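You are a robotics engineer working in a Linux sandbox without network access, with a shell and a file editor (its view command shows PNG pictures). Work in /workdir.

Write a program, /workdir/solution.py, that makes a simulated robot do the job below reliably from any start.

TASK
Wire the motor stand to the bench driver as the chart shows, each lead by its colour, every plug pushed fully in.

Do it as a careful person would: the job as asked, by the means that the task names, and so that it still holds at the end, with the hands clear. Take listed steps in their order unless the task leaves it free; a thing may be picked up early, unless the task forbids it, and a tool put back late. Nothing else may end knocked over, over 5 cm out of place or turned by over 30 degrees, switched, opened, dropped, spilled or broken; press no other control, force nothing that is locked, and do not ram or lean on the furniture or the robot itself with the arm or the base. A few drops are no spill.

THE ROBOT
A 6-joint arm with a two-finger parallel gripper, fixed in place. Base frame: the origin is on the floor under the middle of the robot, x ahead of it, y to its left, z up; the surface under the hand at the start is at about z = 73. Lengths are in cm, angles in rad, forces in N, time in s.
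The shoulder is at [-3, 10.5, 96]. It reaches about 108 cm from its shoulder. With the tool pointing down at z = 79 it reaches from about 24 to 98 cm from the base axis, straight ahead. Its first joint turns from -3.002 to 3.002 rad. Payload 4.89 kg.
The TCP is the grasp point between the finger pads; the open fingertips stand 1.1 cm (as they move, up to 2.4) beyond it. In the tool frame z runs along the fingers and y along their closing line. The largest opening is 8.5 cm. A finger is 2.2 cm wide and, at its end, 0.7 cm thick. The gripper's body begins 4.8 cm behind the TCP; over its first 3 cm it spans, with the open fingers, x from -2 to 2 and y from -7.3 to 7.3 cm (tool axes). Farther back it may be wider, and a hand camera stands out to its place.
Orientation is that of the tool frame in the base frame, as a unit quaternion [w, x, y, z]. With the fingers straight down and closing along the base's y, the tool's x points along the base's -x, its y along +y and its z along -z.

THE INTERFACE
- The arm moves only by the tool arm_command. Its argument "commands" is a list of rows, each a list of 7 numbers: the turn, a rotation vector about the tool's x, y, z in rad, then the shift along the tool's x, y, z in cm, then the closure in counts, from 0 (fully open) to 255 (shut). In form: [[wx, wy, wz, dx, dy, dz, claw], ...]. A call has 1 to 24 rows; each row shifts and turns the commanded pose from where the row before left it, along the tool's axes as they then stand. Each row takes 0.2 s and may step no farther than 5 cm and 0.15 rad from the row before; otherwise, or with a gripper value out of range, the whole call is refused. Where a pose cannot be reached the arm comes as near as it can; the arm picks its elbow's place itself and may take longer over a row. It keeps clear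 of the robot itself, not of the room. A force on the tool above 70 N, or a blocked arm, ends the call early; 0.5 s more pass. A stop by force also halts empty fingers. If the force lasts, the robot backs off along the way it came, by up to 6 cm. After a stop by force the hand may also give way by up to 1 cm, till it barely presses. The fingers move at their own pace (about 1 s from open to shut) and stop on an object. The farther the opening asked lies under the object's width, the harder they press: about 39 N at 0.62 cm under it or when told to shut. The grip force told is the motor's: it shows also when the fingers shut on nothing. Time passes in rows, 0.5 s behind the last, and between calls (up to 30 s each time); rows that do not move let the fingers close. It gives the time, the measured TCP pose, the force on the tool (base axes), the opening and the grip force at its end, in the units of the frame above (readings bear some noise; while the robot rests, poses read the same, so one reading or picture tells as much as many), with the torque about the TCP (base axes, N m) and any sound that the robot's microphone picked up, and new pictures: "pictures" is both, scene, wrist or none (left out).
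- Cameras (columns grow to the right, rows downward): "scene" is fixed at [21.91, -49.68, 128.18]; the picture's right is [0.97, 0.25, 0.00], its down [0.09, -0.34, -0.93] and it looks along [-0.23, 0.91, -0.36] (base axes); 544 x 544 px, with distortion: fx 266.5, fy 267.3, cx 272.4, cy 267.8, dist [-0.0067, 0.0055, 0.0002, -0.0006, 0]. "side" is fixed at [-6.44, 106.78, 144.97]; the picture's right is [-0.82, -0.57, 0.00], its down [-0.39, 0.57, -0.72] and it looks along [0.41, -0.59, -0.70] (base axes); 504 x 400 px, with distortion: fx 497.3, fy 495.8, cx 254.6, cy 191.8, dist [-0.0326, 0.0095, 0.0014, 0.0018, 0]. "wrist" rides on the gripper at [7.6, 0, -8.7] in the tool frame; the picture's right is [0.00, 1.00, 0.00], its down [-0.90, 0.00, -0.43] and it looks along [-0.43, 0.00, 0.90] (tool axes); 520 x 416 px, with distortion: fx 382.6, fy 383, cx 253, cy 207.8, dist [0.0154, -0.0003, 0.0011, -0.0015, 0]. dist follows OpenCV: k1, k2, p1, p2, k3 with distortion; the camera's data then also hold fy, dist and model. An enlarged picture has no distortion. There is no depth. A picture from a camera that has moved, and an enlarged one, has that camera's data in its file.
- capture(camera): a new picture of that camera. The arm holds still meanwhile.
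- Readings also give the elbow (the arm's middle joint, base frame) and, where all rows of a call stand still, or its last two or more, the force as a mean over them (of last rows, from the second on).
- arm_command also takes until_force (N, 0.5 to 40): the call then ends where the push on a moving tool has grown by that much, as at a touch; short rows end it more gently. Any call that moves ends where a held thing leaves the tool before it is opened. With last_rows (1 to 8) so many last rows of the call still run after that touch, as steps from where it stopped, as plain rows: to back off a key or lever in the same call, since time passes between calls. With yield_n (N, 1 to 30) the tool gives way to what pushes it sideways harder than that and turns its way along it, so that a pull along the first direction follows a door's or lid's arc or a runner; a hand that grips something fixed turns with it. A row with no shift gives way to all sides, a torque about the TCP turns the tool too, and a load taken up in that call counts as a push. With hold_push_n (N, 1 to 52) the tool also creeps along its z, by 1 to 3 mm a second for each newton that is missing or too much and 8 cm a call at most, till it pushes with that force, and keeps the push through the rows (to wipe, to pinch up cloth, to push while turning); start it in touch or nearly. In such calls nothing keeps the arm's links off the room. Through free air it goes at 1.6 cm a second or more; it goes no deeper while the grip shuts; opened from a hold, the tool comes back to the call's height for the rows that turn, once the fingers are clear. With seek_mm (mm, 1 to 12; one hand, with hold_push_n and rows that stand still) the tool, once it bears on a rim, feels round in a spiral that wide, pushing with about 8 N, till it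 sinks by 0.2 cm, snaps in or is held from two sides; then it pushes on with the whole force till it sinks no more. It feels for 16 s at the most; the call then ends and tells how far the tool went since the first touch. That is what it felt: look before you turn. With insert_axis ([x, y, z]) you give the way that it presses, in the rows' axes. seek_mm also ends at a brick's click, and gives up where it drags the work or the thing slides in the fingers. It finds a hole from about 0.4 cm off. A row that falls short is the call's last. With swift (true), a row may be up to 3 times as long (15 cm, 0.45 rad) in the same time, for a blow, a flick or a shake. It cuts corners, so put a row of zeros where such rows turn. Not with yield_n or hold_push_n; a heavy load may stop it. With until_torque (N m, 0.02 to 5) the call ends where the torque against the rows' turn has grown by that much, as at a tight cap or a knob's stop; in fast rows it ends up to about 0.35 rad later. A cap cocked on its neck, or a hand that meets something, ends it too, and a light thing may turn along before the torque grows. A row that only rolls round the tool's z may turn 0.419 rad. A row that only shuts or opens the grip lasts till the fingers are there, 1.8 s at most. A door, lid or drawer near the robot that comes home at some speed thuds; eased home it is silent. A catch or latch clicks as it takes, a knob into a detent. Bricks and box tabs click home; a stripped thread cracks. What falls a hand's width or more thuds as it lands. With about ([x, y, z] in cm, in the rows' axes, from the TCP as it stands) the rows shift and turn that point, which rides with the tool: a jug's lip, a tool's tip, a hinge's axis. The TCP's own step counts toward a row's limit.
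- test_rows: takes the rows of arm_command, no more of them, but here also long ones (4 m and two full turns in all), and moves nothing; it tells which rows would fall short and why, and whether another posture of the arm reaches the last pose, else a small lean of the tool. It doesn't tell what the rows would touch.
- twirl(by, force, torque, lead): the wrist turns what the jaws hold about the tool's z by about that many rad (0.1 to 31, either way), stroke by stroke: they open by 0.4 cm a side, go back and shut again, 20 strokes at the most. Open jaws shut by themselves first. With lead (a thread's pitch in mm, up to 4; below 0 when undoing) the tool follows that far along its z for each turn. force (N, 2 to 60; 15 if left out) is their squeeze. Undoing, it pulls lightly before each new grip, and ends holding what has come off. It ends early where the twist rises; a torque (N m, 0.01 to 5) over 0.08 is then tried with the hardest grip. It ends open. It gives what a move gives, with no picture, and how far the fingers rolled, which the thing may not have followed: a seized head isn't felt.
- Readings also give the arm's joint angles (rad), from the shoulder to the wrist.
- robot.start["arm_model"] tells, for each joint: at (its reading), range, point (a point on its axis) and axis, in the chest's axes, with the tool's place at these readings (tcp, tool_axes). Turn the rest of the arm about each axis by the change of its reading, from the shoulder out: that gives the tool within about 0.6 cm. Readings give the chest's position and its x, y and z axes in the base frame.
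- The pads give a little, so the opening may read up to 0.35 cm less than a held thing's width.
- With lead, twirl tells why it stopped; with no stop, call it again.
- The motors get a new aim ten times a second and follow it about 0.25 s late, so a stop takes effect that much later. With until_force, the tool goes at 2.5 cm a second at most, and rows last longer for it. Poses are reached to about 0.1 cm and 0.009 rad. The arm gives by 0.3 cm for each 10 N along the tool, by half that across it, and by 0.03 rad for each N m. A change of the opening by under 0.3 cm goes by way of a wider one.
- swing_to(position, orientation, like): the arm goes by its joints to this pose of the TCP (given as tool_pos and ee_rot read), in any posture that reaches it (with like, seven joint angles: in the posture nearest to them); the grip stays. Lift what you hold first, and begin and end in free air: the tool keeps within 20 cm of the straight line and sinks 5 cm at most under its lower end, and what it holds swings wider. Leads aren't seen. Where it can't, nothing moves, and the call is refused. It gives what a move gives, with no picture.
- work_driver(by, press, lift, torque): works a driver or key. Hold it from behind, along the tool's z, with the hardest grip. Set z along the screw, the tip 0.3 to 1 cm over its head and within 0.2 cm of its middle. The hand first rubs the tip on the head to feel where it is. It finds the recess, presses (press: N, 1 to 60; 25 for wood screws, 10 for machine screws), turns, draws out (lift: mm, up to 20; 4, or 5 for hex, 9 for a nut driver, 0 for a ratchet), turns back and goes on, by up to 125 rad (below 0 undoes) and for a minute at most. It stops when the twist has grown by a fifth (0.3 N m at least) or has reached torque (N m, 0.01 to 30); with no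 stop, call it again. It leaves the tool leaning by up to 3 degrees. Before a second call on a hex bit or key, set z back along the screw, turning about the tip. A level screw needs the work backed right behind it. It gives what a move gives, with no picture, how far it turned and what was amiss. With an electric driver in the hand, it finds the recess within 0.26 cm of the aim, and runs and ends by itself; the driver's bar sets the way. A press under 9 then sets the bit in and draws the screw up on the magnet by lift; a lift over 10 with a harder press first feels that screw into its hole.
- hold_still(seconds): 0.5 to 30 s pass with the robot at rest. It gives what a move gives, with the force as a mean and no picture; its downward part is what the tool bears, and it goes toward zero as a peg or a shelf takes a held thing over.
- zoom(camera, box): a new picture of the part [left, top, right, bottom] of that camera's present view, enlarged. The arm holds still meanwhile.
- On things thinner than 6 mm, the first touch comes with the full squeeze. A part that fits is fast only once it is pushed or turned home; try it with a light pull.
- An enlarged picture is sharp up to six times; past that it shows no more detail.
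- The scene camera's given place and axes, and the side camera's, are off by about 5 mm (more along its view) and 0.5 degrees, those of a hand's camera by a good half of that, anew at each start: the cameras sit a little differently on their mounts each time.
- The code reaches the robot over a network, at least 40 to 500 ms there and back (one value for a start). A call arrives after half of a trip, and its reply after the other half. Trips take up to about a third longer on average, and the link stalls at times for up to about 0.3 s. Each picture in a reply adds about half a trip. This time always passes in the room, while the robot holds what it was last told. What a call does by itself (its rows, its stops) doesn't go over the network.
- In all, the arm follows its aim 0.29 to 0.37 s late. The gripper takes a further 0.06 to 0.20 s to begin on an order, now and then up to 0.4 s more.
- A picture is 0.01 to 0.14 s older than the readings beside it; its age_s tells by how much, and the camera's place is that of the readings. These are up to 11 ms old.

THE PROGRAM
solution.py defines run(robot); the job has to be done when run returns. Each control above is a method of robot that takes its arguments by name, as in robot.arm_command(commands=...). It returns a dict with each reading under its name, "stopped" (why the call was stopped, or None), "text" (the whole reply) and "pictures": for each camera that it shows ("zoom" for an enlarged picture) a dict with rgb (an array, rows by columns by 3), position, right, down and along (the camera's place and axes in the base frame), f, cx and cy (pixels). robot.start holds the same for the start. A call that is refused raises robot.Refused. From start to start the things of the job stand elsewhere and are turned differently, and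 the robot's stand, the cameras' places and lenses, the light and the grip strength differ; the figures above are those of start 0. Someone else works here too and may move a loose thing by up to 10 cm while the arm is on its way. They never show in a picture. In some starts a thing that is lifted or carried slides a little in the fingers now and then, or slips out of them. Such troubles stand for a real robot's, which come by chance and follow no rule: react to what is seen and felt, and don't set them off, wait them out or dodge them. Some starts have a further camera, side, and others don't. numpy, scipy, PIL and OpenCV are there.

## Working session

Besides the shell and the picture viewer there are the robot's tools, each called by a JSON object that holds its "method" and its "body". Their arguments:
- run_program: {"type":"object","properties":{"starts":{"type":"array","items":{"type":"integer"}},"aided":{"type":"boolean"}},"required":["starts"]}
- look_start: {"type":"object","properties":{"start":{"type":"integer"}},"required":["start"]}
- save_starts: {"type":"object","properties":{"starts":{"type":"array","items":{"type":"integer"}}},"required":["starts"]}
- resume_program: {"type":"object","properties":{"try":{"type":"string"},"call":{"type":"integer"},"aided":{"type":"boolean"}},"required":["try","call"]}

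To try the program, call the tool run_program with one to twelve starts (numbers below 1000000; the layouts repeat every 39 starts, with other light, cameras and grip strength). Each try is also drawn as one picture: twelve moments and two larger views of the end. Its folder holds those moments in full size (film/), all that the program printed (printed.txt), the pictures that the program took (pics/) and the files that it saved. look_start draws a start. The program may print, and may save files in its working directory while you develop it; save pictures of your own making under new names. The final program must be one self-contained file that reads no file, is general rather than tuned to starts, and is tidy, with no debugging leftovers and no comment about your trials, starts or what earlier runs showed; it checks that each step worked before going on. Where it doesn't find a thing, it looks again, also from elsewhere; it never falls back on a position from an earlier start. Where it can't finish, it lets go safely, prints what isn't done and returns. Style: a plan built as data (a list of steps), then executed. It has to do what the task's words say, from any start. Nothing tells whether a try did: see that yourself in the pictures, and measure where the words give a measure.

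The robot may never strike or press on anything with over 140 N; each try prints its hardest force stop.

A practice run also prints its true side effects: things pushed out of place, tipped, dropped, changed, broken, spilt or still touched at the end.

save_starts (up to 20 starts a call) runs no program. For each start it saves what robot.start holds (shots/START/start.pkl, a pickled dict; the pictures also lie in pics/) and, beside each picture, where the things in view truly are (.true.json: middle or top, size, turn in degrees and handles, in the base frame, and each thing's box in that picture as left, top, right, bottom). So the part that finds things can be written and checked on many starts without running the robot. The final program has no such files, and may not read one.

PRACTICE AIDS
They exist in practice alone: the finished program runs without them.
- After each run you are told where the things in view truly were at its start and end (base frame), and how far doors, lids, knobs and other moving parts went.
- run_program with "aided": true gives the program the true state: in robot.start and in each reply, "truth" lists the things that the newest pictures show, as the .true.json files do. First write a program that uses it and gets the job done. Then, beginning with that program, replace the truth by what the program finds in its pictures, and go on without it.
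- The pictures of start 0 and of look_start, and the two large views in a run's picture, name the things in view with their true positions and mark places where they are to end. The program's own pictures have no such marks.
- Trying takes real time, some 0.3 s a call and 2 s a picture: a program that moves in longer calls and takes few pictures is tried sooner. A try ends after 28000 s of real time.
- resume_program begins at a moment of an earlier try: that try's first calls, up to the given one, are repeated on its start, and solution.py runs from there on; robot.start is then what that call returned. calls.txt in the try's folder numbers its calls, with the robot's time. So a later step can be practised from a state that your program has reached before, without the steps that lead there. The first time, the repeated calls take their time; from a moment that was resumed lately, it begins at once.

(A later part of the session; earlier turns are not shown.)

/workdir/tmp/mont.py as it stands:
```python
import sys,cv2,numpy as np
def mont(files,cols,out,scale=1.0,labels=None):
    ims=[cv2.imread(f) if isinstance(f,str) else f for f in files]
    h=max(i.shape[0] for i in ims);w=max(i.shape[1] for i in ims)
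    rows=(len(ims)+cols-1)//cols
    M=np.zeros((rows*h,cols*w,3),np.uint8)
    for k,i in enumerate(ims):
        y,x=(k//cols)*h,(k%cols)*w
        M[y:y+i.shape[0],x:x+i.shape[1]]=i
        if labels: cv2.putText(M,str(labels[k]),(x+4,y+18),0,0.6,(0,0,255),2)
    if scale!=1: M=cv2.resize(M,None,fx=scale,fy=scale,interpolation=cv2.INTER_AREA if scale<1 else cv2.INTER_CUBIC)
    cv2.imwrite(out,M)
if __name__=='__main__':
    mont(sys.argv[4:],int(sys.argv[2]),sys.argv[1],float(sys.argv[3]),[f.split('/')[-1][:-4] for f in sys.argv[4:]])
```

View /workdir/tmp/m1.png

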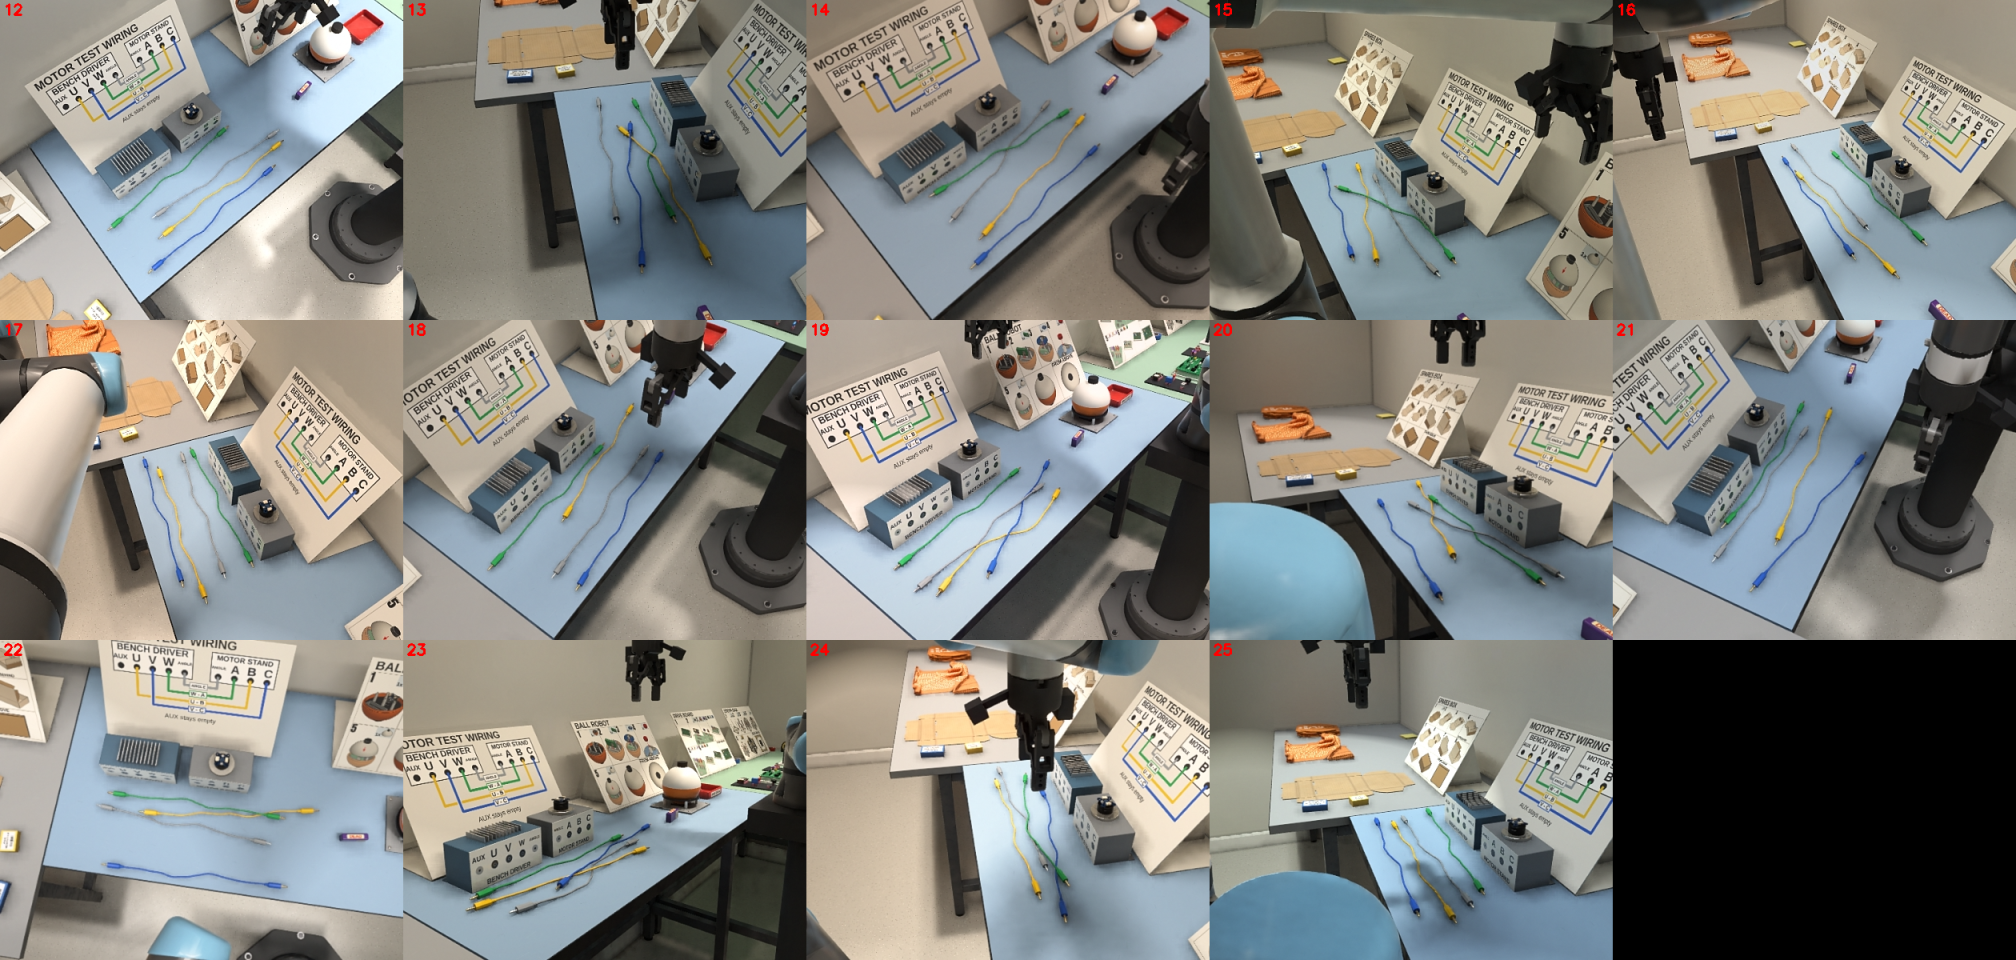

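View /workdir/tmp/m2.png

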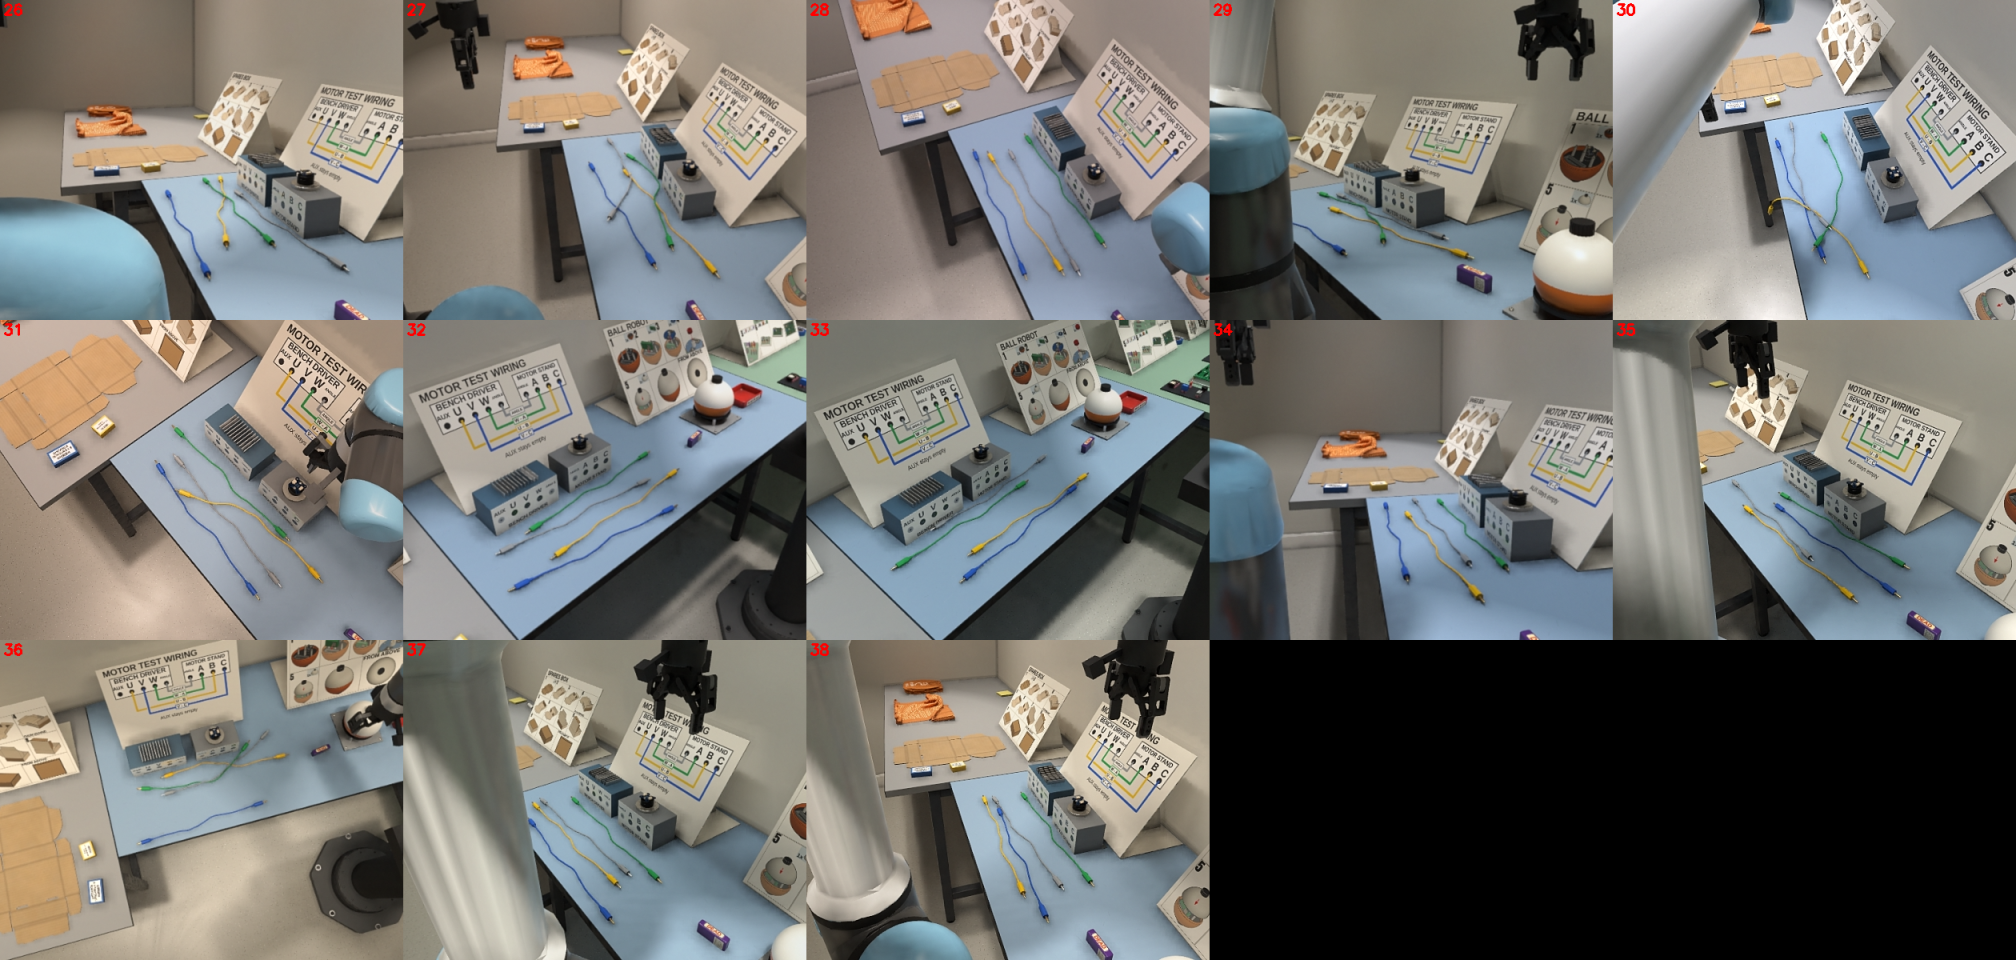

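```bash
cd /workdir; python3 - <<'E'
import json,pickle,numpy as np,os
for i in range(39):
    d=pickle.load(open(f'shots/{i}/start.pkl','rb'))
    T={}
    for c in ['scene','wrist','side']:
        for t in json.load(open(f'shots/{i}/pics/000_{c}.true.json'))['things']:
            T[(t['name'],tuple(t['centre']))]=t
    ch=[t for k,t in T.items() if k[0]=='wiring chart']
    pl=[t for k,t in T.items() if 'plug' in k[0]]
    oth=[(k[0],k[1]) for k,t in T.items() if 'plug' not in k[0] and 'lead' not in k[0] and 'chart' not in k[0]]
    P=np.array([t['centre'] for t in pl])
    w=d['pictures']['wrist'] if 'pictures' in d else d['wrist']
    print(i,d['tool_pos'],d['chest position'][2],ch and (ch[0]['centre'],ch[0]['yaw']),len(pl),P.min(0),P.max(0),w['f'],oth)
print(d.keys())
E
```

```text
0 [31.83, 39.87, 101.81] 95.99 ([63.6, 55.4, 86.3], -90.0) 8 [25.  31.8 73.6] [40.6 81.4 73.8] 382.6 [('dead battery', (37.1, 14.0, 74.4))]
1 [22.8, 36.77, 105.06] 95.98 [] 8 [22.7 30.5 73.6] [43.  80.3 73.6] 382.6 [('dead battery', (37.1, 14.0, 74.4))]
2 [34.96, 26.94, 101.37] 96.0 [] 8 [27.9 24.6 73.6] [46.3 76.  73.6] 382.6 [('dead battery', (42.1, 9.0, 74.4)), ('white dome', (47.1, -6.0, 83.6)), ('ball robot', (47.1, -6.0, 79.0))]
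3 [51.72, 36.49, 111.51] 95.99 ([63.9, 61.8, 86.3], -91.0) 8 [29.9 31.2 73.6] [38.  83.5 73.6] 382.6 [('dead battery', (37.1, 19.0, 74.4)), ('white dome', (42.1, 4.0, 83.6))]
4 [32.89, 42.95, 109.72] 96.0 ([64.0, 55.7, 86.3], -89.0) 8 [27.3 25.  73.6] [41.6 80.2 73.6] 382.6 []
5 [1.68, 57.41, 110.29] 96.01 [] 8 [23.  30.7 73.6] [42.3 81.4 73.6] 382.6 []
6 [10.37, 47.93, 102.91] 96.01 [] 8 [28.5 40.9 73.6] [45.3 90.9 74. ] 382.6 []
7 [16.59, 48.23, 101.72] 96.02 [] 8 [27.4 19.2 73.6] [41.  74.6 73.6] 382.6 []
8 [45.2, 36.4, 109.22] 96.0 ([64.1, 55.7, 86.3], -91.0) 8 [23.9 28.4 73.6] [43.3 81.3 73.6] 382.6 [('dead battery', (37.1, 14.0, 74.4))]
9 [26.82, 40.55, 107.76] 96.0 [] 8 [25.6 33.9 73.6] [43.2 85.1 73.6] 382.6 [('dead battery', (37.1, 19.0, 74.4))]
10 [18.51, 50.61, 101.44] 95.99 [] 8 [23.8 25.8 73.6] [40.3 76.7 73.6] 382.6 []
11 [6.53, 47.69, 107.31] 96.01 [] 8 [23.6 33.1 73.6] [39.2 83.3 73.6] 382.6 []
12 [50.01, 28.73, 108.4] 96.0 [] 8 [34.6 30.6 73.6] [52.5 80.6 73.6] 382.6 [('dead battery', (47.1, 14.0, 74.4)), ('white dome', (52.1, -1.0, 83.6)), ('ball robot', (52.1, -1.0, 79.0))]
13 [29.63, 50.49, 104.01] 95.99 ([64.4, 56.5, 86.3], -90.0) 8 [27.7 27.3 73.6] [41.8 78.9 73.7] 382.6 []
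14 [2.88, 43.78, 101.84] 95.99 [] 8 [23.1 28.2 73.6] [44.1 72.5 73.6] 382.6 []
15 [49.95, 13.16, 109.18] 95.99 [] 8 [25.3 30.5 73.6] [44.2 82.1 73.6] 382.6 [('white dome', (42.1, -1.0, 83.6)), ('ball robot leaflet', (64.0, -1.0, 86.3)), ('ball robot', (42.1, -1.0, 79.0)), ('dead battery', (37.1, 14.0, 74.4))]
16 [-4.58, 55.06, 103.15] 95.99 [] 8 [25.7 27.2 73.6] [45.2 80.6 73.6] 382.6 []
17 [5.62, 57.56, 102.82] 96.0 [] 8 [25.2 36.9 73.6] [42.2 82.  73.6] 382.6 []
18 [25.27, 50.89, 105.8] 96.0 [] 8 [27.9 24.7 73.6] [48.9 81.8 73.6] 382.6 []
19 [53.71, 33.18, 102.98] 96.01 ([64.4, 56.5, 86.3], -90.0) 8 [24.7 29.5 73.6] [41.7 78.3 73.6] 382.6 [('dead battery', (37.1, 14.0, 74.4)), ('white dome', (42.1, -1.0, 83.6)), ('ball robot leaflet', (64.0, -1.0, 86.3))]
20 [42.71, 48.15, 107.83] 95.99 ([74.1, 57.0, 86.3], -88.0) 8 [32.7 30.4 73.6] [53.3 81.4 73.6] 382.6 []
21 [7.51, 55.84, 103.78] 96.01 [] 8 [23.3 26.  73.6] [44.6 76.3 73.6] 382.6 []
22 [9.38, 52.17, 104.14] 96.0 [] 8 [32.5 14.6 73.6] [52.4 64.6 73.6] 382.6 []
23 [39.08, 26.27, 107.37] 95.99 [] 8 [30.9 24.8 73.6] [42.2 78.6 73.6] 382.6 [('dead battery', (37.1, 14.0, 74.4)), ('white dome', (42.1, -1.0, 83.6)), ('ball robot', (42.1, -1.0, 79.0)), ('ball robot leaflet', (64.0, -1.0, 86.3))]
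24 [28.91, 36.03, 101.7] 96.0 [] 8 [28.9 29.4 73.6] [40.3 81.5 73.6] 382.6 [('dead battery', (37.1, 14.0, 74.4)), ('white dome', (42.1, -1.0, 83.6))]
25 [19.59, 56.1, 108.25] 96.0 [] 8 [24.7 32.1 73.6] [42.2 77.4 73.6] 382.6 []
26 [-5.16, 48.95, 104.06] 96.02 [] 8 [27.5 38.6 73.6] [50.  90.4 73.6] 382.6 []
27 [0.2, 56.04, 107.73] 96.0 [] 8 [27.2 24.3 73.6] [45.1 81.9 73.6] 382.6 []
28 [44.53, 20.19, 106.71] 95.98 [] 8 [27.6 39.9 73.6] [48.9 83.5 73.6] 382.6 [('white dome', (47.1, 9.0, 83.6)), ('ball robot', (47.1, 9.0, 79.0)), ('dead battery', (42.1, 24.0, 74.4)), ('ball robot leaflet', (69.0, 9.0, 86.3))]
29 [64.08, 7.9, 106.34] 96.0 [] 8 [27.7 13.  73.6] [50.2 67.3 73.6] 382.6 [('ball robot leaflet', (69.0, -11.0, 86.3)), ('white dome', (47.1, -11.0, 83.6)), ('ball robot', (47.1, -11.0, 79.0)), ('dead battery', (42.1, 4.0, 74.4))]
30 [15.33, 57.75, 111.17] 95.99 [] 8 [21.8 34.7 65.1] [42.7 87.  74.5] 382.6 []
31 [45.23, 40.99, 102.95] 95.99 ([64.8, 55.8, 86.3], -90.0) 8 [26.6 29.9 73.6] [41.4 81.6 73.6] 382.6 [('dead battery', (37.1, 14.0, 74.4))]
32 [-5.36, 47.3, 108.09] 95.99 [] 8 [23.5 34.2 73.6] [42.5 85.2 73.6] 382.6 []
33 [-2.21, 50.09, 108.6] 96.02 [] 8 [37.5 21.9 73.6] [54.  75.4 73.6] 382.6 []
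34 [-1.57, 48.7, 106.52] 96.0 [] 8 [24.8 29.5 73.6] [42.5 80.4 73.6] 382.6 []
35 [27.15, 55.44, 110.19] 96.0 [] 8 [28.2 23.9 73.6] [46.5 81.9 73.6] 382.6 []
36 [40.93, 21.6, 107.46] 96.02 [] 8 [32.7 36.5 73.6] [57.7 87.9 73.6] 382.6 [('white dome', (52.1, 9.0, 83.6)), ('dead battery', (47.1, 24.0, 74.4)), ('ball robot', (52.1, 9.0, 79.0)), ('ball robot leaflet', (74.0, 9.0, 86.3))]
37 [42.03, 34.01, 110.37] 96.03 ([64.1, 55.9, 86.3], -92.0) 8 [23.6 29.7 73.6] [40.6 77.3 73.6] 382.6 [('dead battery', (37.1, 14.0, 74.4)), ('white dome', (42.1, -1.0, 83.6))]
38 [46.65, 30.79, 111.69] 95.98 ([64.4, 56.5, 86.3], -90.0) 8 [28.  24.7 73.6] [43.9 71.8 73.6] 382.6 [('dead battery', (37.1, 14.0, 74.4)), ('white dome', (42.1, -1.0, 83.6))]
dict_keys(['stopped', 'text', 'clock', 'tool_pos', 'ee_rot', 'wrist_force', 'torque', 'width', 'finger_force', 'joint angles', 'elbow', 'chest position', 'chest axes', 'pictures', 'arm_model'])
```

```bash
cd /workdir; mkdir -p dev; cat > dev/base.py <<'E'
import numpy as np, cv2, pickle, time
from scipy.spatial.transform import Rotation as Rot
def quat_mat(q): return Rot.from_quat([q[1],q[2],q[3],q[0]]).as_matrix()
def unit(v):
    v=np.asarray(v,float); return v/np.linalg.norm(v)
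DOWN=np.diag([-1.,1,-1])
def orient(yaw,lean=0.):
    # lean>0: fingers point toward heading yaw, camera underneath/behind
    return Rot.from_euler('z',yaw).as_matrix()@Rot.from_euler('y',-lean).as_matrix()@DOWN
class Arm:
    def __init__(s,robot):
        s.r=robot; s.claw=0; s.take(robot.start); s.n=0
    def take(s,o):
        s.o=o; s.p=np.array(o['tool_pos']); s.R=quat_mat(o['ee_rot']); return o
    def rows(s,p0,R0,p,R,step=4.5,turn=0.14):
        w=Rot.from_matrix(R0.T@R).as_rotvec()
        n=int(max(1,np.ceil(np.linalg.norm(p-p0)/step),np.ceil(np.linalg.norm(w)/turn)))
        out=[]
        for i in range(n):
            Ri=R0@Rot.from_rotvec(w*i/n).as_matrix()
            out.append([*(w/n),*(Ri.T@(p-p0)/n),s.claw])
        return [[float(x) for x in r] for r in out]
    def go(s,p,R=None,step=4.5,**k):
        R=s.R if R is None else R; p=np.asarray(p,float)
        rows=s.rows(s.p,s.R,p,R,step)
        for i in range(0,len(rows),24):
            o=s.take(s.r.arm_command(commands=rows[i:i+24],**k))
        print('go',np.round(p,2),'err',np.round(s.p-p,3),np.round(Rot.from_matrix(s.R@R.T).as_rotvec(),4),'F',o['wrist_force'],'w',o['width'],o['stopped'],'t',o['clock'])
        return o
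    def grip(s,c):
        s.claw=c; o=s.take(s.r.arm_command(commands=[[0,0,0,0,0,0,c]])); print('grip',c,o['width'],o['finger_force'],o['clock']); return o
    def snap(s,name,box=None,cam='wrist'):
        o=s.r.capture(camera=cam) if box is None else s.r.zoom(camera=cam,box=box)
        pic=o['pictures'][cam if box is None else 'zoom']
        pic['tool_p']=s.p.copy(); pic['tool_R']=s.R.copy()
        if 'truth' in o: pic['truth']=o['truth']
        pickle.dump(pic,open(name+'.pkl','wb'))
        return o
E
cat dev/base.py - > solution.py <<'E'
def run(robot):
    a=Arm(robot)
    print([m for m in dir(robot) if not m.startswith('_')])
    a.go([36,55,112],orient(0,np.radians(-20)))
    o=a.snap('top'); print(o['text']); print(o.keys())
    a.go([36,47,92],orient(0,np.radians(15)))
    a.snap('stand')
    o=a.snap('standz',[130,100,390,308]); print(o['text']); print({k:v for k,v in o['pictures']['zoom'].items() if k!='rgb'},o['pictures']['zoom']['rgb'].shape)
    a.go([40,47,82],orient(0,np.radians(25)))
    a.snap('stand2')
    a.snap('stand2z',[180,150,330,270])
    a.go([40,62,82],orient(0,np.radians(25)))
    a.snap('drv2')
    a.snap('drv2z',[180,150,330,270])
    a.go([36,55,92],orient(0,np.radians(0)))
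    a.go([28,32,82],orient(0,np.radians(0)))
    a.snap('plug')
    a.snap('plugz',[180,120,330,270])
    for c in [100,150,180,200,220,255,200,190,0]:
        a.grip(c)
        if c in(200,255): a.snap(f'claw{c}')
    a.go([33,55,100],orient(0,np.radians(45)))
    a.snap('chart')
E
```

```text
(no output)
```

{"method": "run_program", "body": {"starts": [0], "aided": true}}

```text
start 0: the program ran to its end; ended at 26 s after 29 calls; force stops 0; side effects: none; picture: runs/004_start0/film.png
truly, at the start (base frame, cm): green lead middle [30.3, 62.0, 73.5]; green plug middle [28.8, 81.4, 73.6], turned -167.0 degrees; green plug middle [33.9, 43.1, 73.6], turned 25.0 degrees; grey lead middle [38.6, 53.2, 73.3]; grey plug middle [36.6, 72.8, 73.6], turned -22.0 degrees; grey plug middle [40.6, 33.6, 73.6], turned -112.0 degrees; yellow lead middle [29.1, 54.3, 73.3]; yellow plug middle [30.0, 73.6, 73.8], turned -167.0 degrees; yellow plug middle [30.1, 35.3, 73.6], turned 19.0 degrees; blue lead middle [25.1, 51.6, 73.3]; blue plug middle [25.0, 71.4, 73.6], turned -31.0 degrees; blue plug middle [25.3, 31.8, 73.6], turned -97.0 degrees; dead battery middle [37.1, 14.0, 74.4], turned -82.0 degrees; wiring chart middle [63.6, 55.4, 86.3], turned -90.0 degrees
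truly, at the end (base frame, cm): green lead middle [30.3, 62.0, 73.5]; green plug middle [28.8, 81.4, 73.6], turned -167.0 degrees; green plug middle [33.9, 43.1, 73.6], turned 25.0 degrees; grey lead middle [38.6, 53.2, 73.3]; grey plug middle [36.6, 72.8, 73.6], turned -22.0 degrees; grey plug middle [40.6, 33.6, 73.6], turned -112.0 degrees; yellow lead middle [29.1, 54.3, 73.3]; yellow plug middle [30.0, 73.6, 73.8], turned -167.0 degrees; yellow plug middle [30.1, 35.3, 73.6], turned 19.0 degrees; blue lead middle [25.1, 51.6, 73.3]; blue plug middle [25.0, 71.4, 73.6], turned -31.0 degrees; blue plug middle [25.3, 31.8, 73.6], turned -97.0 degrees; wiring chart middle [63.6, 55.4, 86.3], turned -90.0 degrees
truly, parts that move: brown spares box right lid wing turns from 90 (shut) to 0 (open) degrees: 0 at the start, 0 to 0 on the way, 0 at the end; brown spares box right back ear turns from 90 (shut) to 0 (open) degrees: 0 at the start, 0 to 0 on the way, 0 at the end
3.6], 'size': [1.2, 1.2, 4.6], 'yaw': -167.0, 'tilt': 91, 'foot_top_z': [72.7, 74.5]}, {'name': 'green plug', 'centre': [33.9, 43.1, 73.6], 'size': [1.2, 1.2, 4.6], 'yaw': 25.0, 'tilt': 90, 'foot_top_z': [72.8, 74.5]}, {'name': 'grey lead', 'centre': [38.6, 53.2, 73.3], 'corners': [[36.9, 70.0, 73.6], [40.3, 36.5, 73.6], [40.3, 36.5, 73.6], [36.9, 70.0, 73.6]], 'top_z': 73.6}, {'name': 'grey plug', 'centre': [36.6, 72.8, 73.6], 'size': [1.2, 1.2, 4.4], 'yaw': -22.0, 'tilt': 90, 'foot_top_z': [73.0, 74.2]}, {'name': 'grey plug', 'centre': [40.6, 33.6, 73.6], 'size': [1.2, 1.2, 4.4], 'yaw': -112.0, 'tilt': 90, 'foot_top_z': [73.0, 74.2]}, {'name': 'yellow lead', 'centre': [29.1, 54.3, 73.3], 'corners': [[29.1, 38.1, 73.6], [29.1, 38.1, 73.6], [30.3, 70.6, 73.6], [30.3, 70.6, 73.6]], 'top_z': 73.6},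 {'name': 'yellow plug', 'centre': [30.0, 73.6, 73.8], 'size': [1.2, 1.2, 4.6], 'yaw': -167.0, 'tilt': 94, 'foot_top_z': [72.9, 74.7]}, {'name': 'yellow plug', 'centre': [30.1, 35.3, 73.6], 'size': [1.2, 1.2, 4.6], 'yaw': 19.0, 'tilt': 90, 'foot_top_z': [73.0, 74.2]}, {'name': 'blue lead', 'centre': [25.1, 51.6, 73.3], 'corners': [[25.0, 68.4, 73.6], [25.3, 34.8, 73.6], [25.3, 34.8, 73.6], [25.0, 68.4, 73.6]], 'top_z': 73.6}, {'name': 'blue plug', 'centre': [25.0, 71.4, 73.6], 'size': [1.2, 1.2, 4.6], 'yaw': -31.0, 'tilt': 90, 'foot_top_z': [73.0, 74.2]}, {'name': 'blue plug', 'centre': [25.3, 31.8, 73.6], 'size': [1.2, 1.2, 4.6], 'yaw': -97.0, 'tilt': 90, 'foot_top_z': [73.0, 74.2]}, {'name': 'wiring chart', 'centre': [63.6, 55.4, 86.3], 'size': [42.0, 19.3, 26.5], 'yaw': -90.0, 'tilt': 0, 'foot_top_z': [73.0, 99.5]}, {'name': 'dead battery', 'centre': [37.1, 14.0, 74.4], 'size': [6.3, 1.6, 2.8], 'yaw': -82.0, 'tilt': 0, 'foot_top_z': [73.0, 75.8]}]} (417, 520, 3)
go [40. 47. 82.] err [-0.16 -0.07 -0.1 ] [ 0.0024  0.0031 -0.0015] F [-0.5, -0.6, 0.5] w 8.54 None t 5.4
go [40. 62. 82.] err [ 0.22 -0.16  0.02] [ 0.0009  0.0007 -0.0039] F [0.1, 0.1, 1.0] w 8.54 None t 7.1
go [36. 55. 92.] err [0.   0.18 0.09] [ 0.002 -0.004  0.   ] F [-0.9, -0.1, 0.0] w 8.54 None t 8.8
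go [28. 32. 82.] err [-0.02 -0.19  0.  ] [0.    0.004 0.   ] F [1.0, 0.2, -0.4] w 8.54 None t 10.7
grip 100 5.25 0.1 12.4
grip 150 3.5 0.0 13.7
grip 180 2.48 0.1 15.0
grip 200 1.84 0.1 16.1
grip 220 1.1 0.0 17.3
grip 255 0.0 29.0 18.4
grip 200 1.79 0.1 19.8
grip 190 2.19 0.1 21.5
grip 0 8.5 0.0 23.2
go [ 33.  55. 100.] err [0.   0.07 0.09] [-0.0008  0.0014  0.0018] F [-0.6, -0.6, 1.3] w 8.5 None t 25.4
```

```bash
cd /workdir/runs/004_start0; ls . pics; cut -c1-600 printed.txt | head -50; cat calls.txt | cut -c1-200 | head -8; cd ../../tmp; python3 -c "
from mont import *
import glob
L=sorted(glob.glob('../runs/004_start0/pics/*.png'))
L=[l for l in L if '000_' not in l]
mont(L,4,'m1.png',1,[l.split('/')[-1] for l in L])"
```

```text
.:
calls.txt
chart.pkl
claw200.pkl
claw255.pkl
drv2.pkl
drv2z.pkl
film
film.png
pics
plug.pkl
plugz.pkl
printed.txt
solution.py
stand.pkl
stand2.pkl
stand2z.pkl
standz.pkl
top.pkl

pics:
000_scene.json
000_scene.png
000_side.json
000_side.png
000_wrist.json
000_wrist.png
002_wrist.json
002_wrist.png
004_wrist.json
004_wrist.png
005_zoom.json
005_zoom.png
008_wrist.json
008_wrist.png
009_zoom.json
009_zoom.png
011_wrist.json
011_wrist.png
012_zoom.json
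012_zoom.png
016_wrist.json
016_wrist.png
017_zoom.json
017_zoom.png
023_wrist.json
023_wrist.png
026_wrist.json
026_wrist.png
028_wrist.json
028_wrist.png
033_wrist.json
033_wrist.png
['Refused', 'start']
go [ 36.  55. 112.] err [ 0.09  0.17 -0.1 ] [ 0.0007 -0.0073  0.0039] F [0.3, -0.3, 0.3] w 8.54 None t 1.8
taken
dict_keys(['stopped', 'text', 'taken', 'truth', 'pictures'])
go [36. 47. 92.] err [-0.31 -0.01  0.16] [-0.004   0.0052 -0.0005] F [-0.9, -0.2, -0.2] w 8.54 None t 3.7
2.00 times; it has an f, cx and cy of its own
{'position': array([26.07, 46.98, 98.55]), 'right': array([ 0.0015,  1.    , -0.0052]), 'down': array([0.7651, 0.0022, 0.6439]), 'along': array([ 0.6439, -0.005 , -0.7651]), 'f': 766.5, 'cx': 245.5, 'cy': 216.2, 'age_s': 0.111, 'tool_p': array([35.69, 46.99, 92.16]), 'tool_R': array([[-9.67246804e-01,  5.11768681e-04,  2.53837266e-01],
       [-5.11768681e-04,  9.99992004e-01, -3.96620727e-03],
       [-2.53837266e-01, -3.96620727e-03, -9.67238808e-01]]), 'truth': [{'name': 'green lead', 'centre': [30.3, 62.0, 73.5], 'corners': [[29.5, 78.5, 73.6], [32.6, 45.8, 73.6], [32.6, 45.8, 73.6], [29.5, 78.5, 73.6]], 'top_z': 73.9}, {'name': 'green plug', 'centre': [28.8, 81.4, 73.6], 'size': [1.2, 1.2, 4.6], 'yaw': -167.0, 'tilt': 91, 'foot_top_z': [72.7, 74.5]}, {'name': 'green plug', 'centre': [33.9, 43.1, 73.6], 'size': [1.2, 1.2, 4.6], 'yaw': 25.0, 'tilt': 90, 'foot_top_z': [72.8, 74.5]}, {'name': 'grey lead', 'centre': [38.6, 53.2, 73.3], 'corners': [[36.9, 70.0, 73.6], [40.3, 36.5, 73.
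go [40. 47. 82.] err [-0.16 -0.07 -0.1 ] [ 0.0024  0.0031 -0.0015] F [-0.5, -0.6, 0.5] w 8.54 None t 5.4
go [40. 62. 82.] err [ 0.22 -0.16  0.02] [ 0.0009  0.0007 -0.0039] F [0.1, 0.1, 1.0] w 8.54 None t 7.1
go [36. 55. 92.] err [0.   0.18 0.09] [ 0.002 -0.004  0.   ] F [-0.9, -0.1, 0.0] w 8.54 None t 8.8
go [28. 32. 82.] err [-0.02 -0.19  0.  ] [0.    0.004 0.   ] F [1.0, 0.2, -0.4] w 8.54 None t 10.7
grip 100 5.25 0.1 12.4
grip 150 3.5 0.0 13.7
grip 180 2.48 0.1 15.0
grip 200 1.84 0.1 16.1
grip 220 1.1 0.0 17.3
grip 255 0.0 29.0 18.4
grip 200 1.79 0.1 19.8
grip 190 2.19 0.1 21.5
grip 0 8.5 0.0 23.2
go [ 33.  55. 100.] err [0.   0.07 0.09] [-0.0008  0.0014  0.0018] F [-0.6, -0.6, 1.3] w 8.5 None t 25.4
1 1.8 s arm_command
2 1.8 s capture
3 3.7 s arm_command
4 3.8 s capture
5 3.9 s zoom
6 5.4 s arm_command
7 5.5 s capture
8 5.5 s zoom
```

View /workdir/tmp/m1.png

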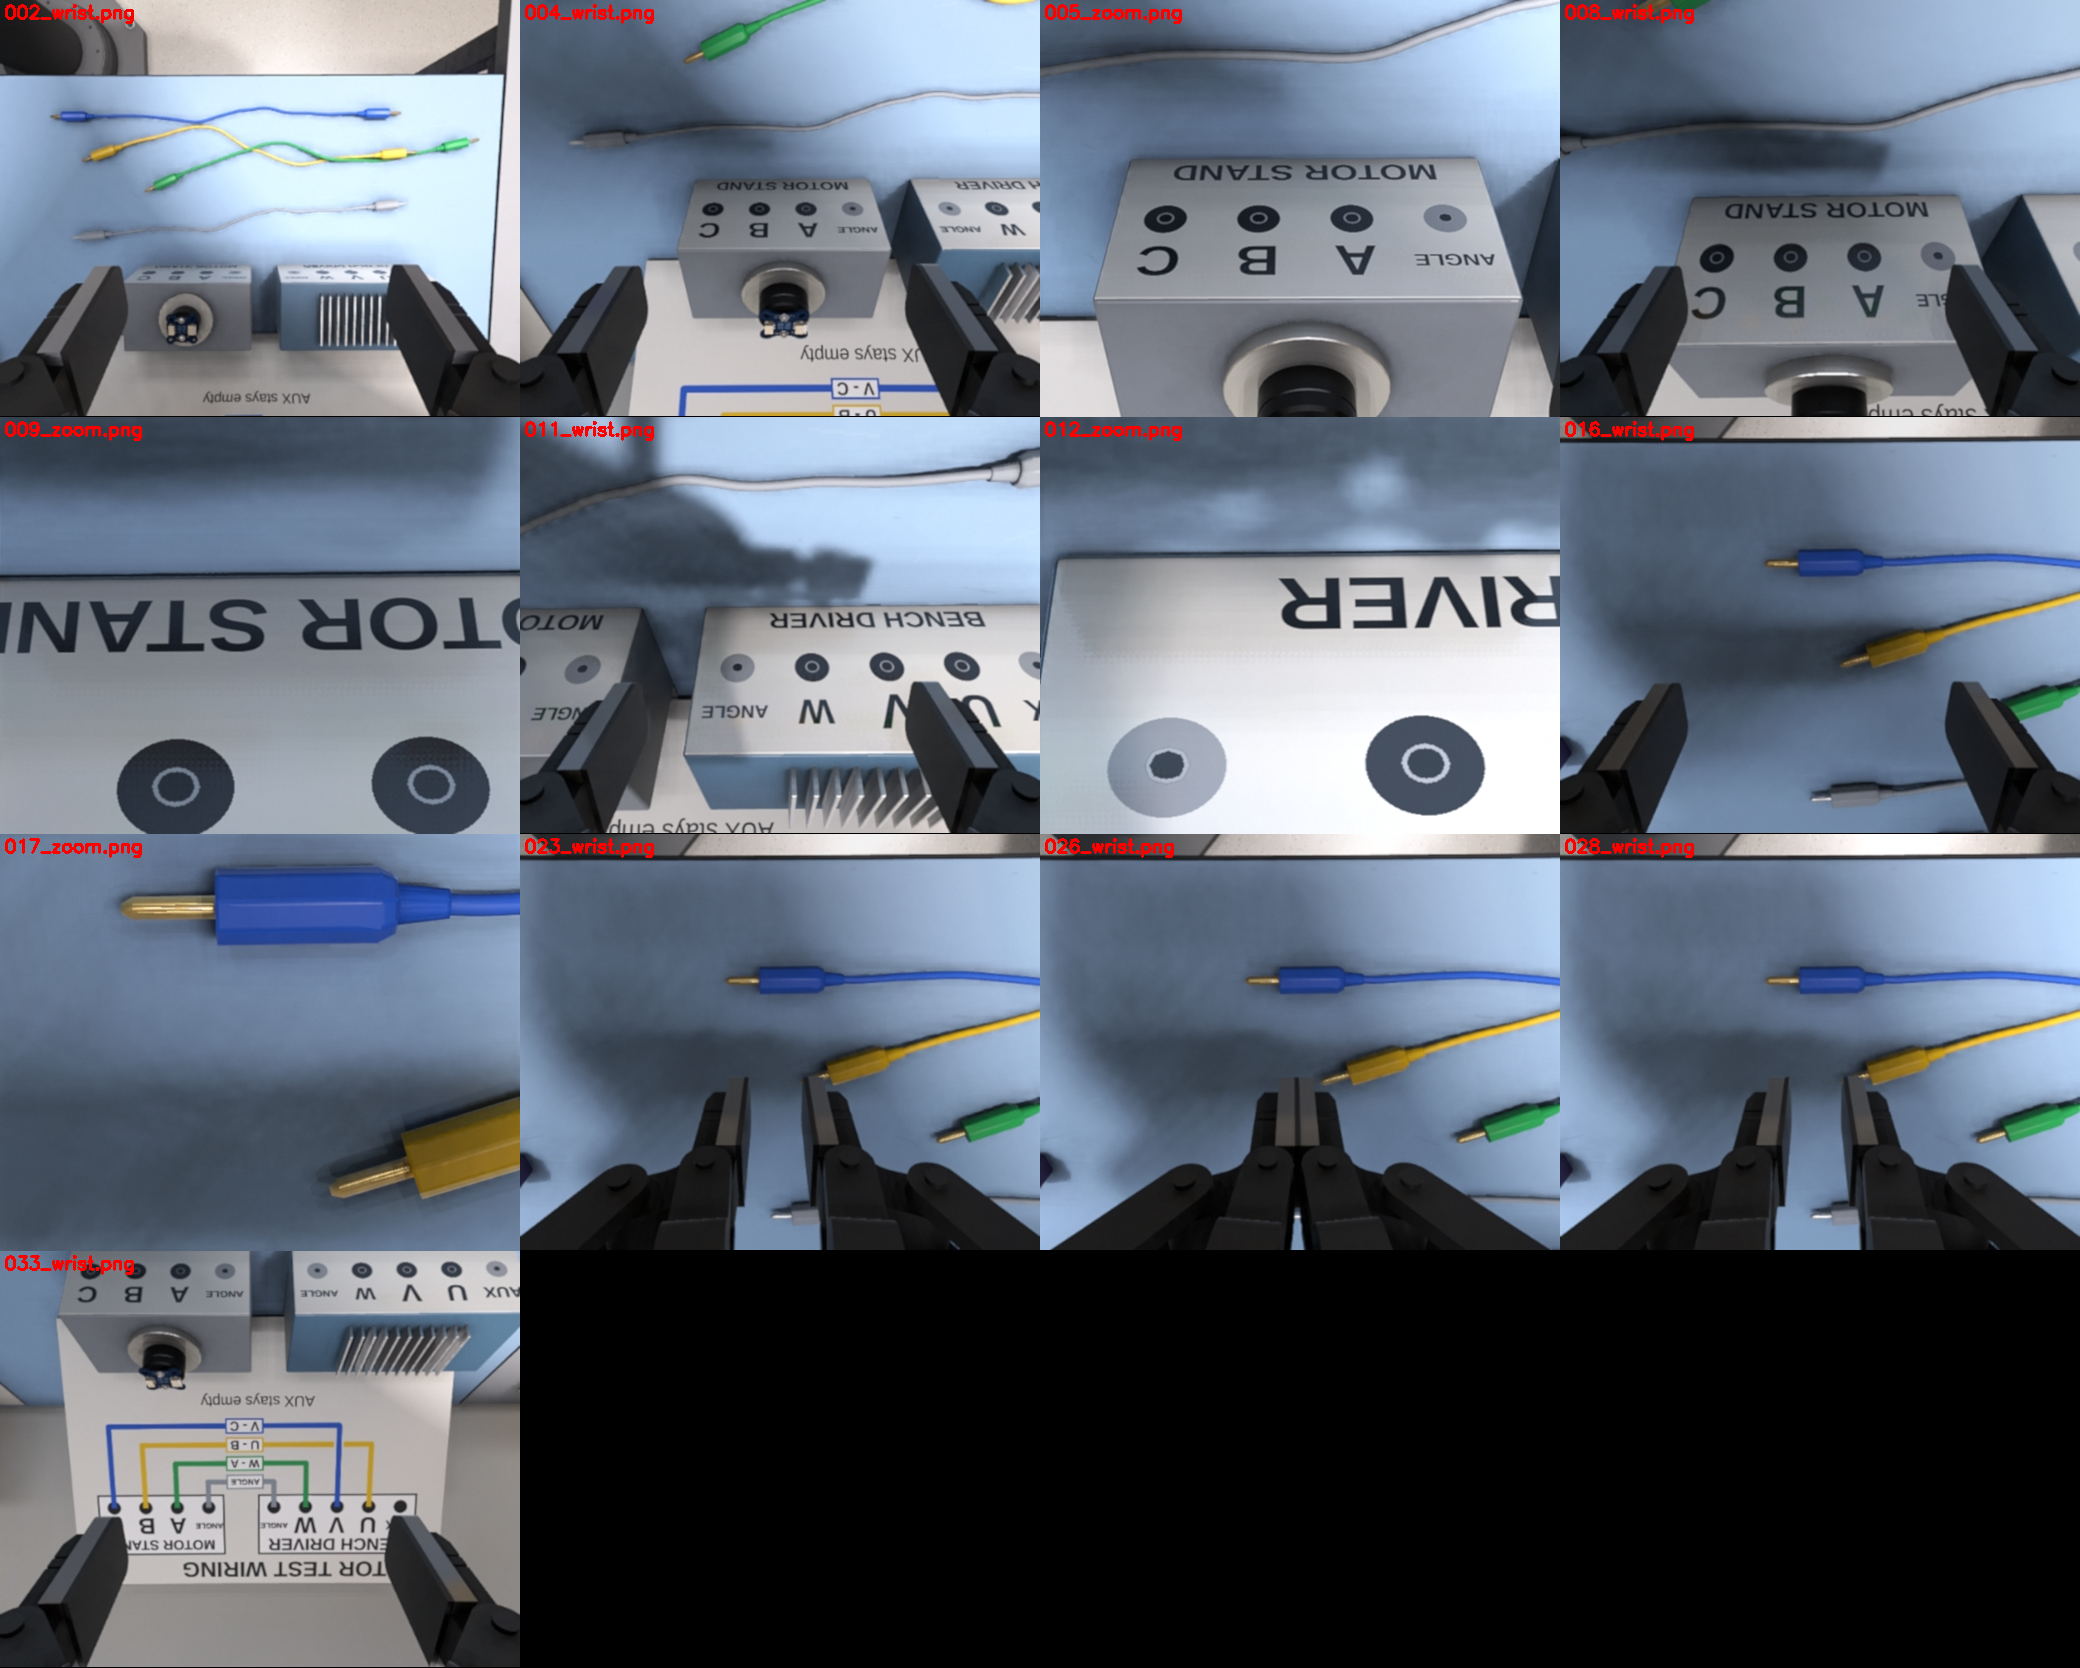

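```bash
cd /workdir; cat > dev/geo.py <<'E'
import numpy as np,cv2,pickle
def load(f): return pickle.load(open(f,'rb'))
def KD(p):
    return np.array([[p['f'],0,p['cx']],[0,p.get('fy',p['f']),p['cy']],[0,0,1]]),np.array(p.get('dist',np.zeros(5)),float)
def Rc(p): return np.array([p['right'],p['down'],p['along']]).T
def ray(p,uv):
    K,D=KD(p); n=cv2.undistortPoints(np.array(uv,float).reshape(-1,1,2),K,D).reshape(-1,2)
    d=np.c_[n,np.ones(len(n))]@Rc(p).T
    return d/np.linalg.norm(d,axis=1)[:,None]
def proj(p,X):
    K,D=KD(p); c=(np.array(X,float).reshape(-1,3)-p['position'])@Rc(p)
    return cv2.projectPoints(c,np.zeros(3),np.zeros(3),K,D)[0].reshape(-1,2)
def tri(obs):
    A=np.zeros((3,3));b=np.zeros(3)
    for p,uv in obs:
        d=ray(p,uv)[0];M=np.eye(3)-np.outer(d,d);A+=M;b+=M@p['position']
    X=np.linalg.solve(A,b)
    return X,[np.round(proj(p,X)[0]-uv,1) for p,uv in obs]
def onz(p,uv,z):
    d=ray(p,uv); return p['position']+d*((z-p['position'][2])/d[:,2])[:,None]
E
cd dev; python3 - <<'E'
from geo import *
np.set_printoptions(precision=2,suppress=True)
r='../runs/004_start0/'
P={n:load(r+n+'.pkl') for n in 'top stand standz stand2 drv2 chart plugz plug'.split()}
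for n,a,b,c in [('C',(125,219),(157,257),(90,20)),('B',(218,219),(230,257),(135,20)),('A',(312,218),(304,256),(180,20)),('ANG',(405,217),(378,255),(225,20))]:
    print(n,tri([(P['standz'],a),(P['stand2'],b),(P['chart'],c)]))
for n,a,b in [('ANG',(217,250),(317,20)),('W',(292,249),(362,20)),('V',(367,249),(406,19)),('U',(442,249),(451,19))]:
    print(n,tri([(P['drv2'],a),(P['chart'],b)]))
print('corner',tri([(P['standz'],(55,298)),(P['chart'],(59,66)),(P['top'],(124,283))]))
print('corner',tri([(P['standz'],(481,298)),(P['chart'],(251,66)),(P['top'],(252,283))]))
print('corner',tri([(P['drv2'],(165,338)),(P['chart'],(285,64)),(P['top'],(279,283))]))
print('bot',onz(P['standz'],[(91,157),(436,157)],73))
print(onz(P['plugz'],[(122,74),(216,74),(385,74),(398,74),(450,70),(300,33),(300,110),(180,62),(180,85),(500,55),(500,82)],73.6))
for n,p in P.items():
    print(n,p['tool_R'].T@(p['position']-p['tool_p']),(p['tool_R'].T@Rc(p)).ravel())
E
cd ../tmp; python3 -c "
from mont import *
mont(['../runs/004_start0/pics/017_zoom.png','../runs/004_start0/pics/012_zoom.png'],2,'m1.png',1.8)"
```

```text
C (array([44.8 , 42.32, 76.68]), [array([0.3, 3.5]), array([-0.2,  0.7]), array([-0.4, -2.3])])
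B (array([44.77, 45.81, 76.71]), [array([0.2, 3.5]), array([0.4, 0.4]), array([-0.6, -2.1])])
A (array([44.74, 49.33, 76.69]), [array([-0. ,  3.9]), array([0.5, 0.4]), array([-0.4, -2.3])])
ANG (array([44.75, 52.84, 76.63]), [array([0.5, 4.4]), array([0.3, 0.3]), array([-0.4, -2.5])])
ANG (array([45.1 , 60.1 , 76.43]), [array([1.1, 1.3]), array([-0.6, -0.9])])
W (array([45.33, 63.74, 76.22]), [array([1.3, 1. ]), array([-0.7, -0.6])])
V (array([45.39, 67.36, 76.14]), [array([-0.1, -0. ]), array([0.1, 0. ])])
U (array([45.37, 70.98, 76.16]), [array([-0.7,  0. ]), array([ 0.5, -0.1])])
corner (array([44.22, 40.9 , 81.45]), [array([6. , 6.8]), array([-1.6, -3.5]), array([-1.3,  0. ])])
corner (array([44.45, 54.87, 81.14]), [array([8.7, 5.6]), array([-0.6, -4.2]), array([-1.9,  1.1])])
corner (array([44.63, 57.94, 80.88]), [array([-8.9,  1.9]), array([ 6.7, -3.2]), array([-1.4,  2. ])])
bot [[44.42 40.49 73.  ]
 [44.39 54.6  73.  ]]
[[25.28 29.58 73.6 ]
 [25.28 31.13 73.6 ]
 [25.28 33.9  73.6 ]
 [25.28 34.12 73.6 ]
 [25.21 34.97 73.6 ]
 [24.6  32.5  73.6 ]
 [25.9  32.52 73.6 ]
 [25.08 30.54 73.6 ]
 [25.47 30.53 73.6 ]
 [24.96 35.76 73.6 ]
 [25.42 35.8  73.6 ]]
top [ 7.63 -0.01 -8.6 ] [-0.   -0.9  -0.43  1.   -0.   -0.   -0.   -0.43  0.9 ]
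stand [ 7.67 -0.04 -8.62] [-0.   -0.9  -0.43  1.    0.   -0.    0.   -0.43  0.9 ]
standz [ 7.68 -0.04 -8.62] [-0.   -0.9  -0.43  1.    0.   -0.    0.   -0.43  0.9 ]
stand2 [ 7.63 -0.03 -8.61] [-0.   -0.9  -0.43  1.   -0.   -0.    0.   -0.43  0.9 ]
drv2 [ 7.69 -0.05 -8.6 ] [-0.   -0.9  -0.43  1.   -0.   -0.   -0.   -0.43  0.9 ]
chart [ 7.73 -0.03 -8.62] [-0.   -0.9  -0.43  1.   -0.   -0.   -0.   -0.43  0.9 ]
plugz [ 7.65 -0.02 -8.6 ] [-0.   -0.9  -0.43  1.    0.   -0.    0.   -0.43  0.9 ]
plug [ 7.65 -0.04 -8.6 ] [-0.   -0.9  -0.43  1.    0.   -0.    0.   -0.43  0.9 ]
```

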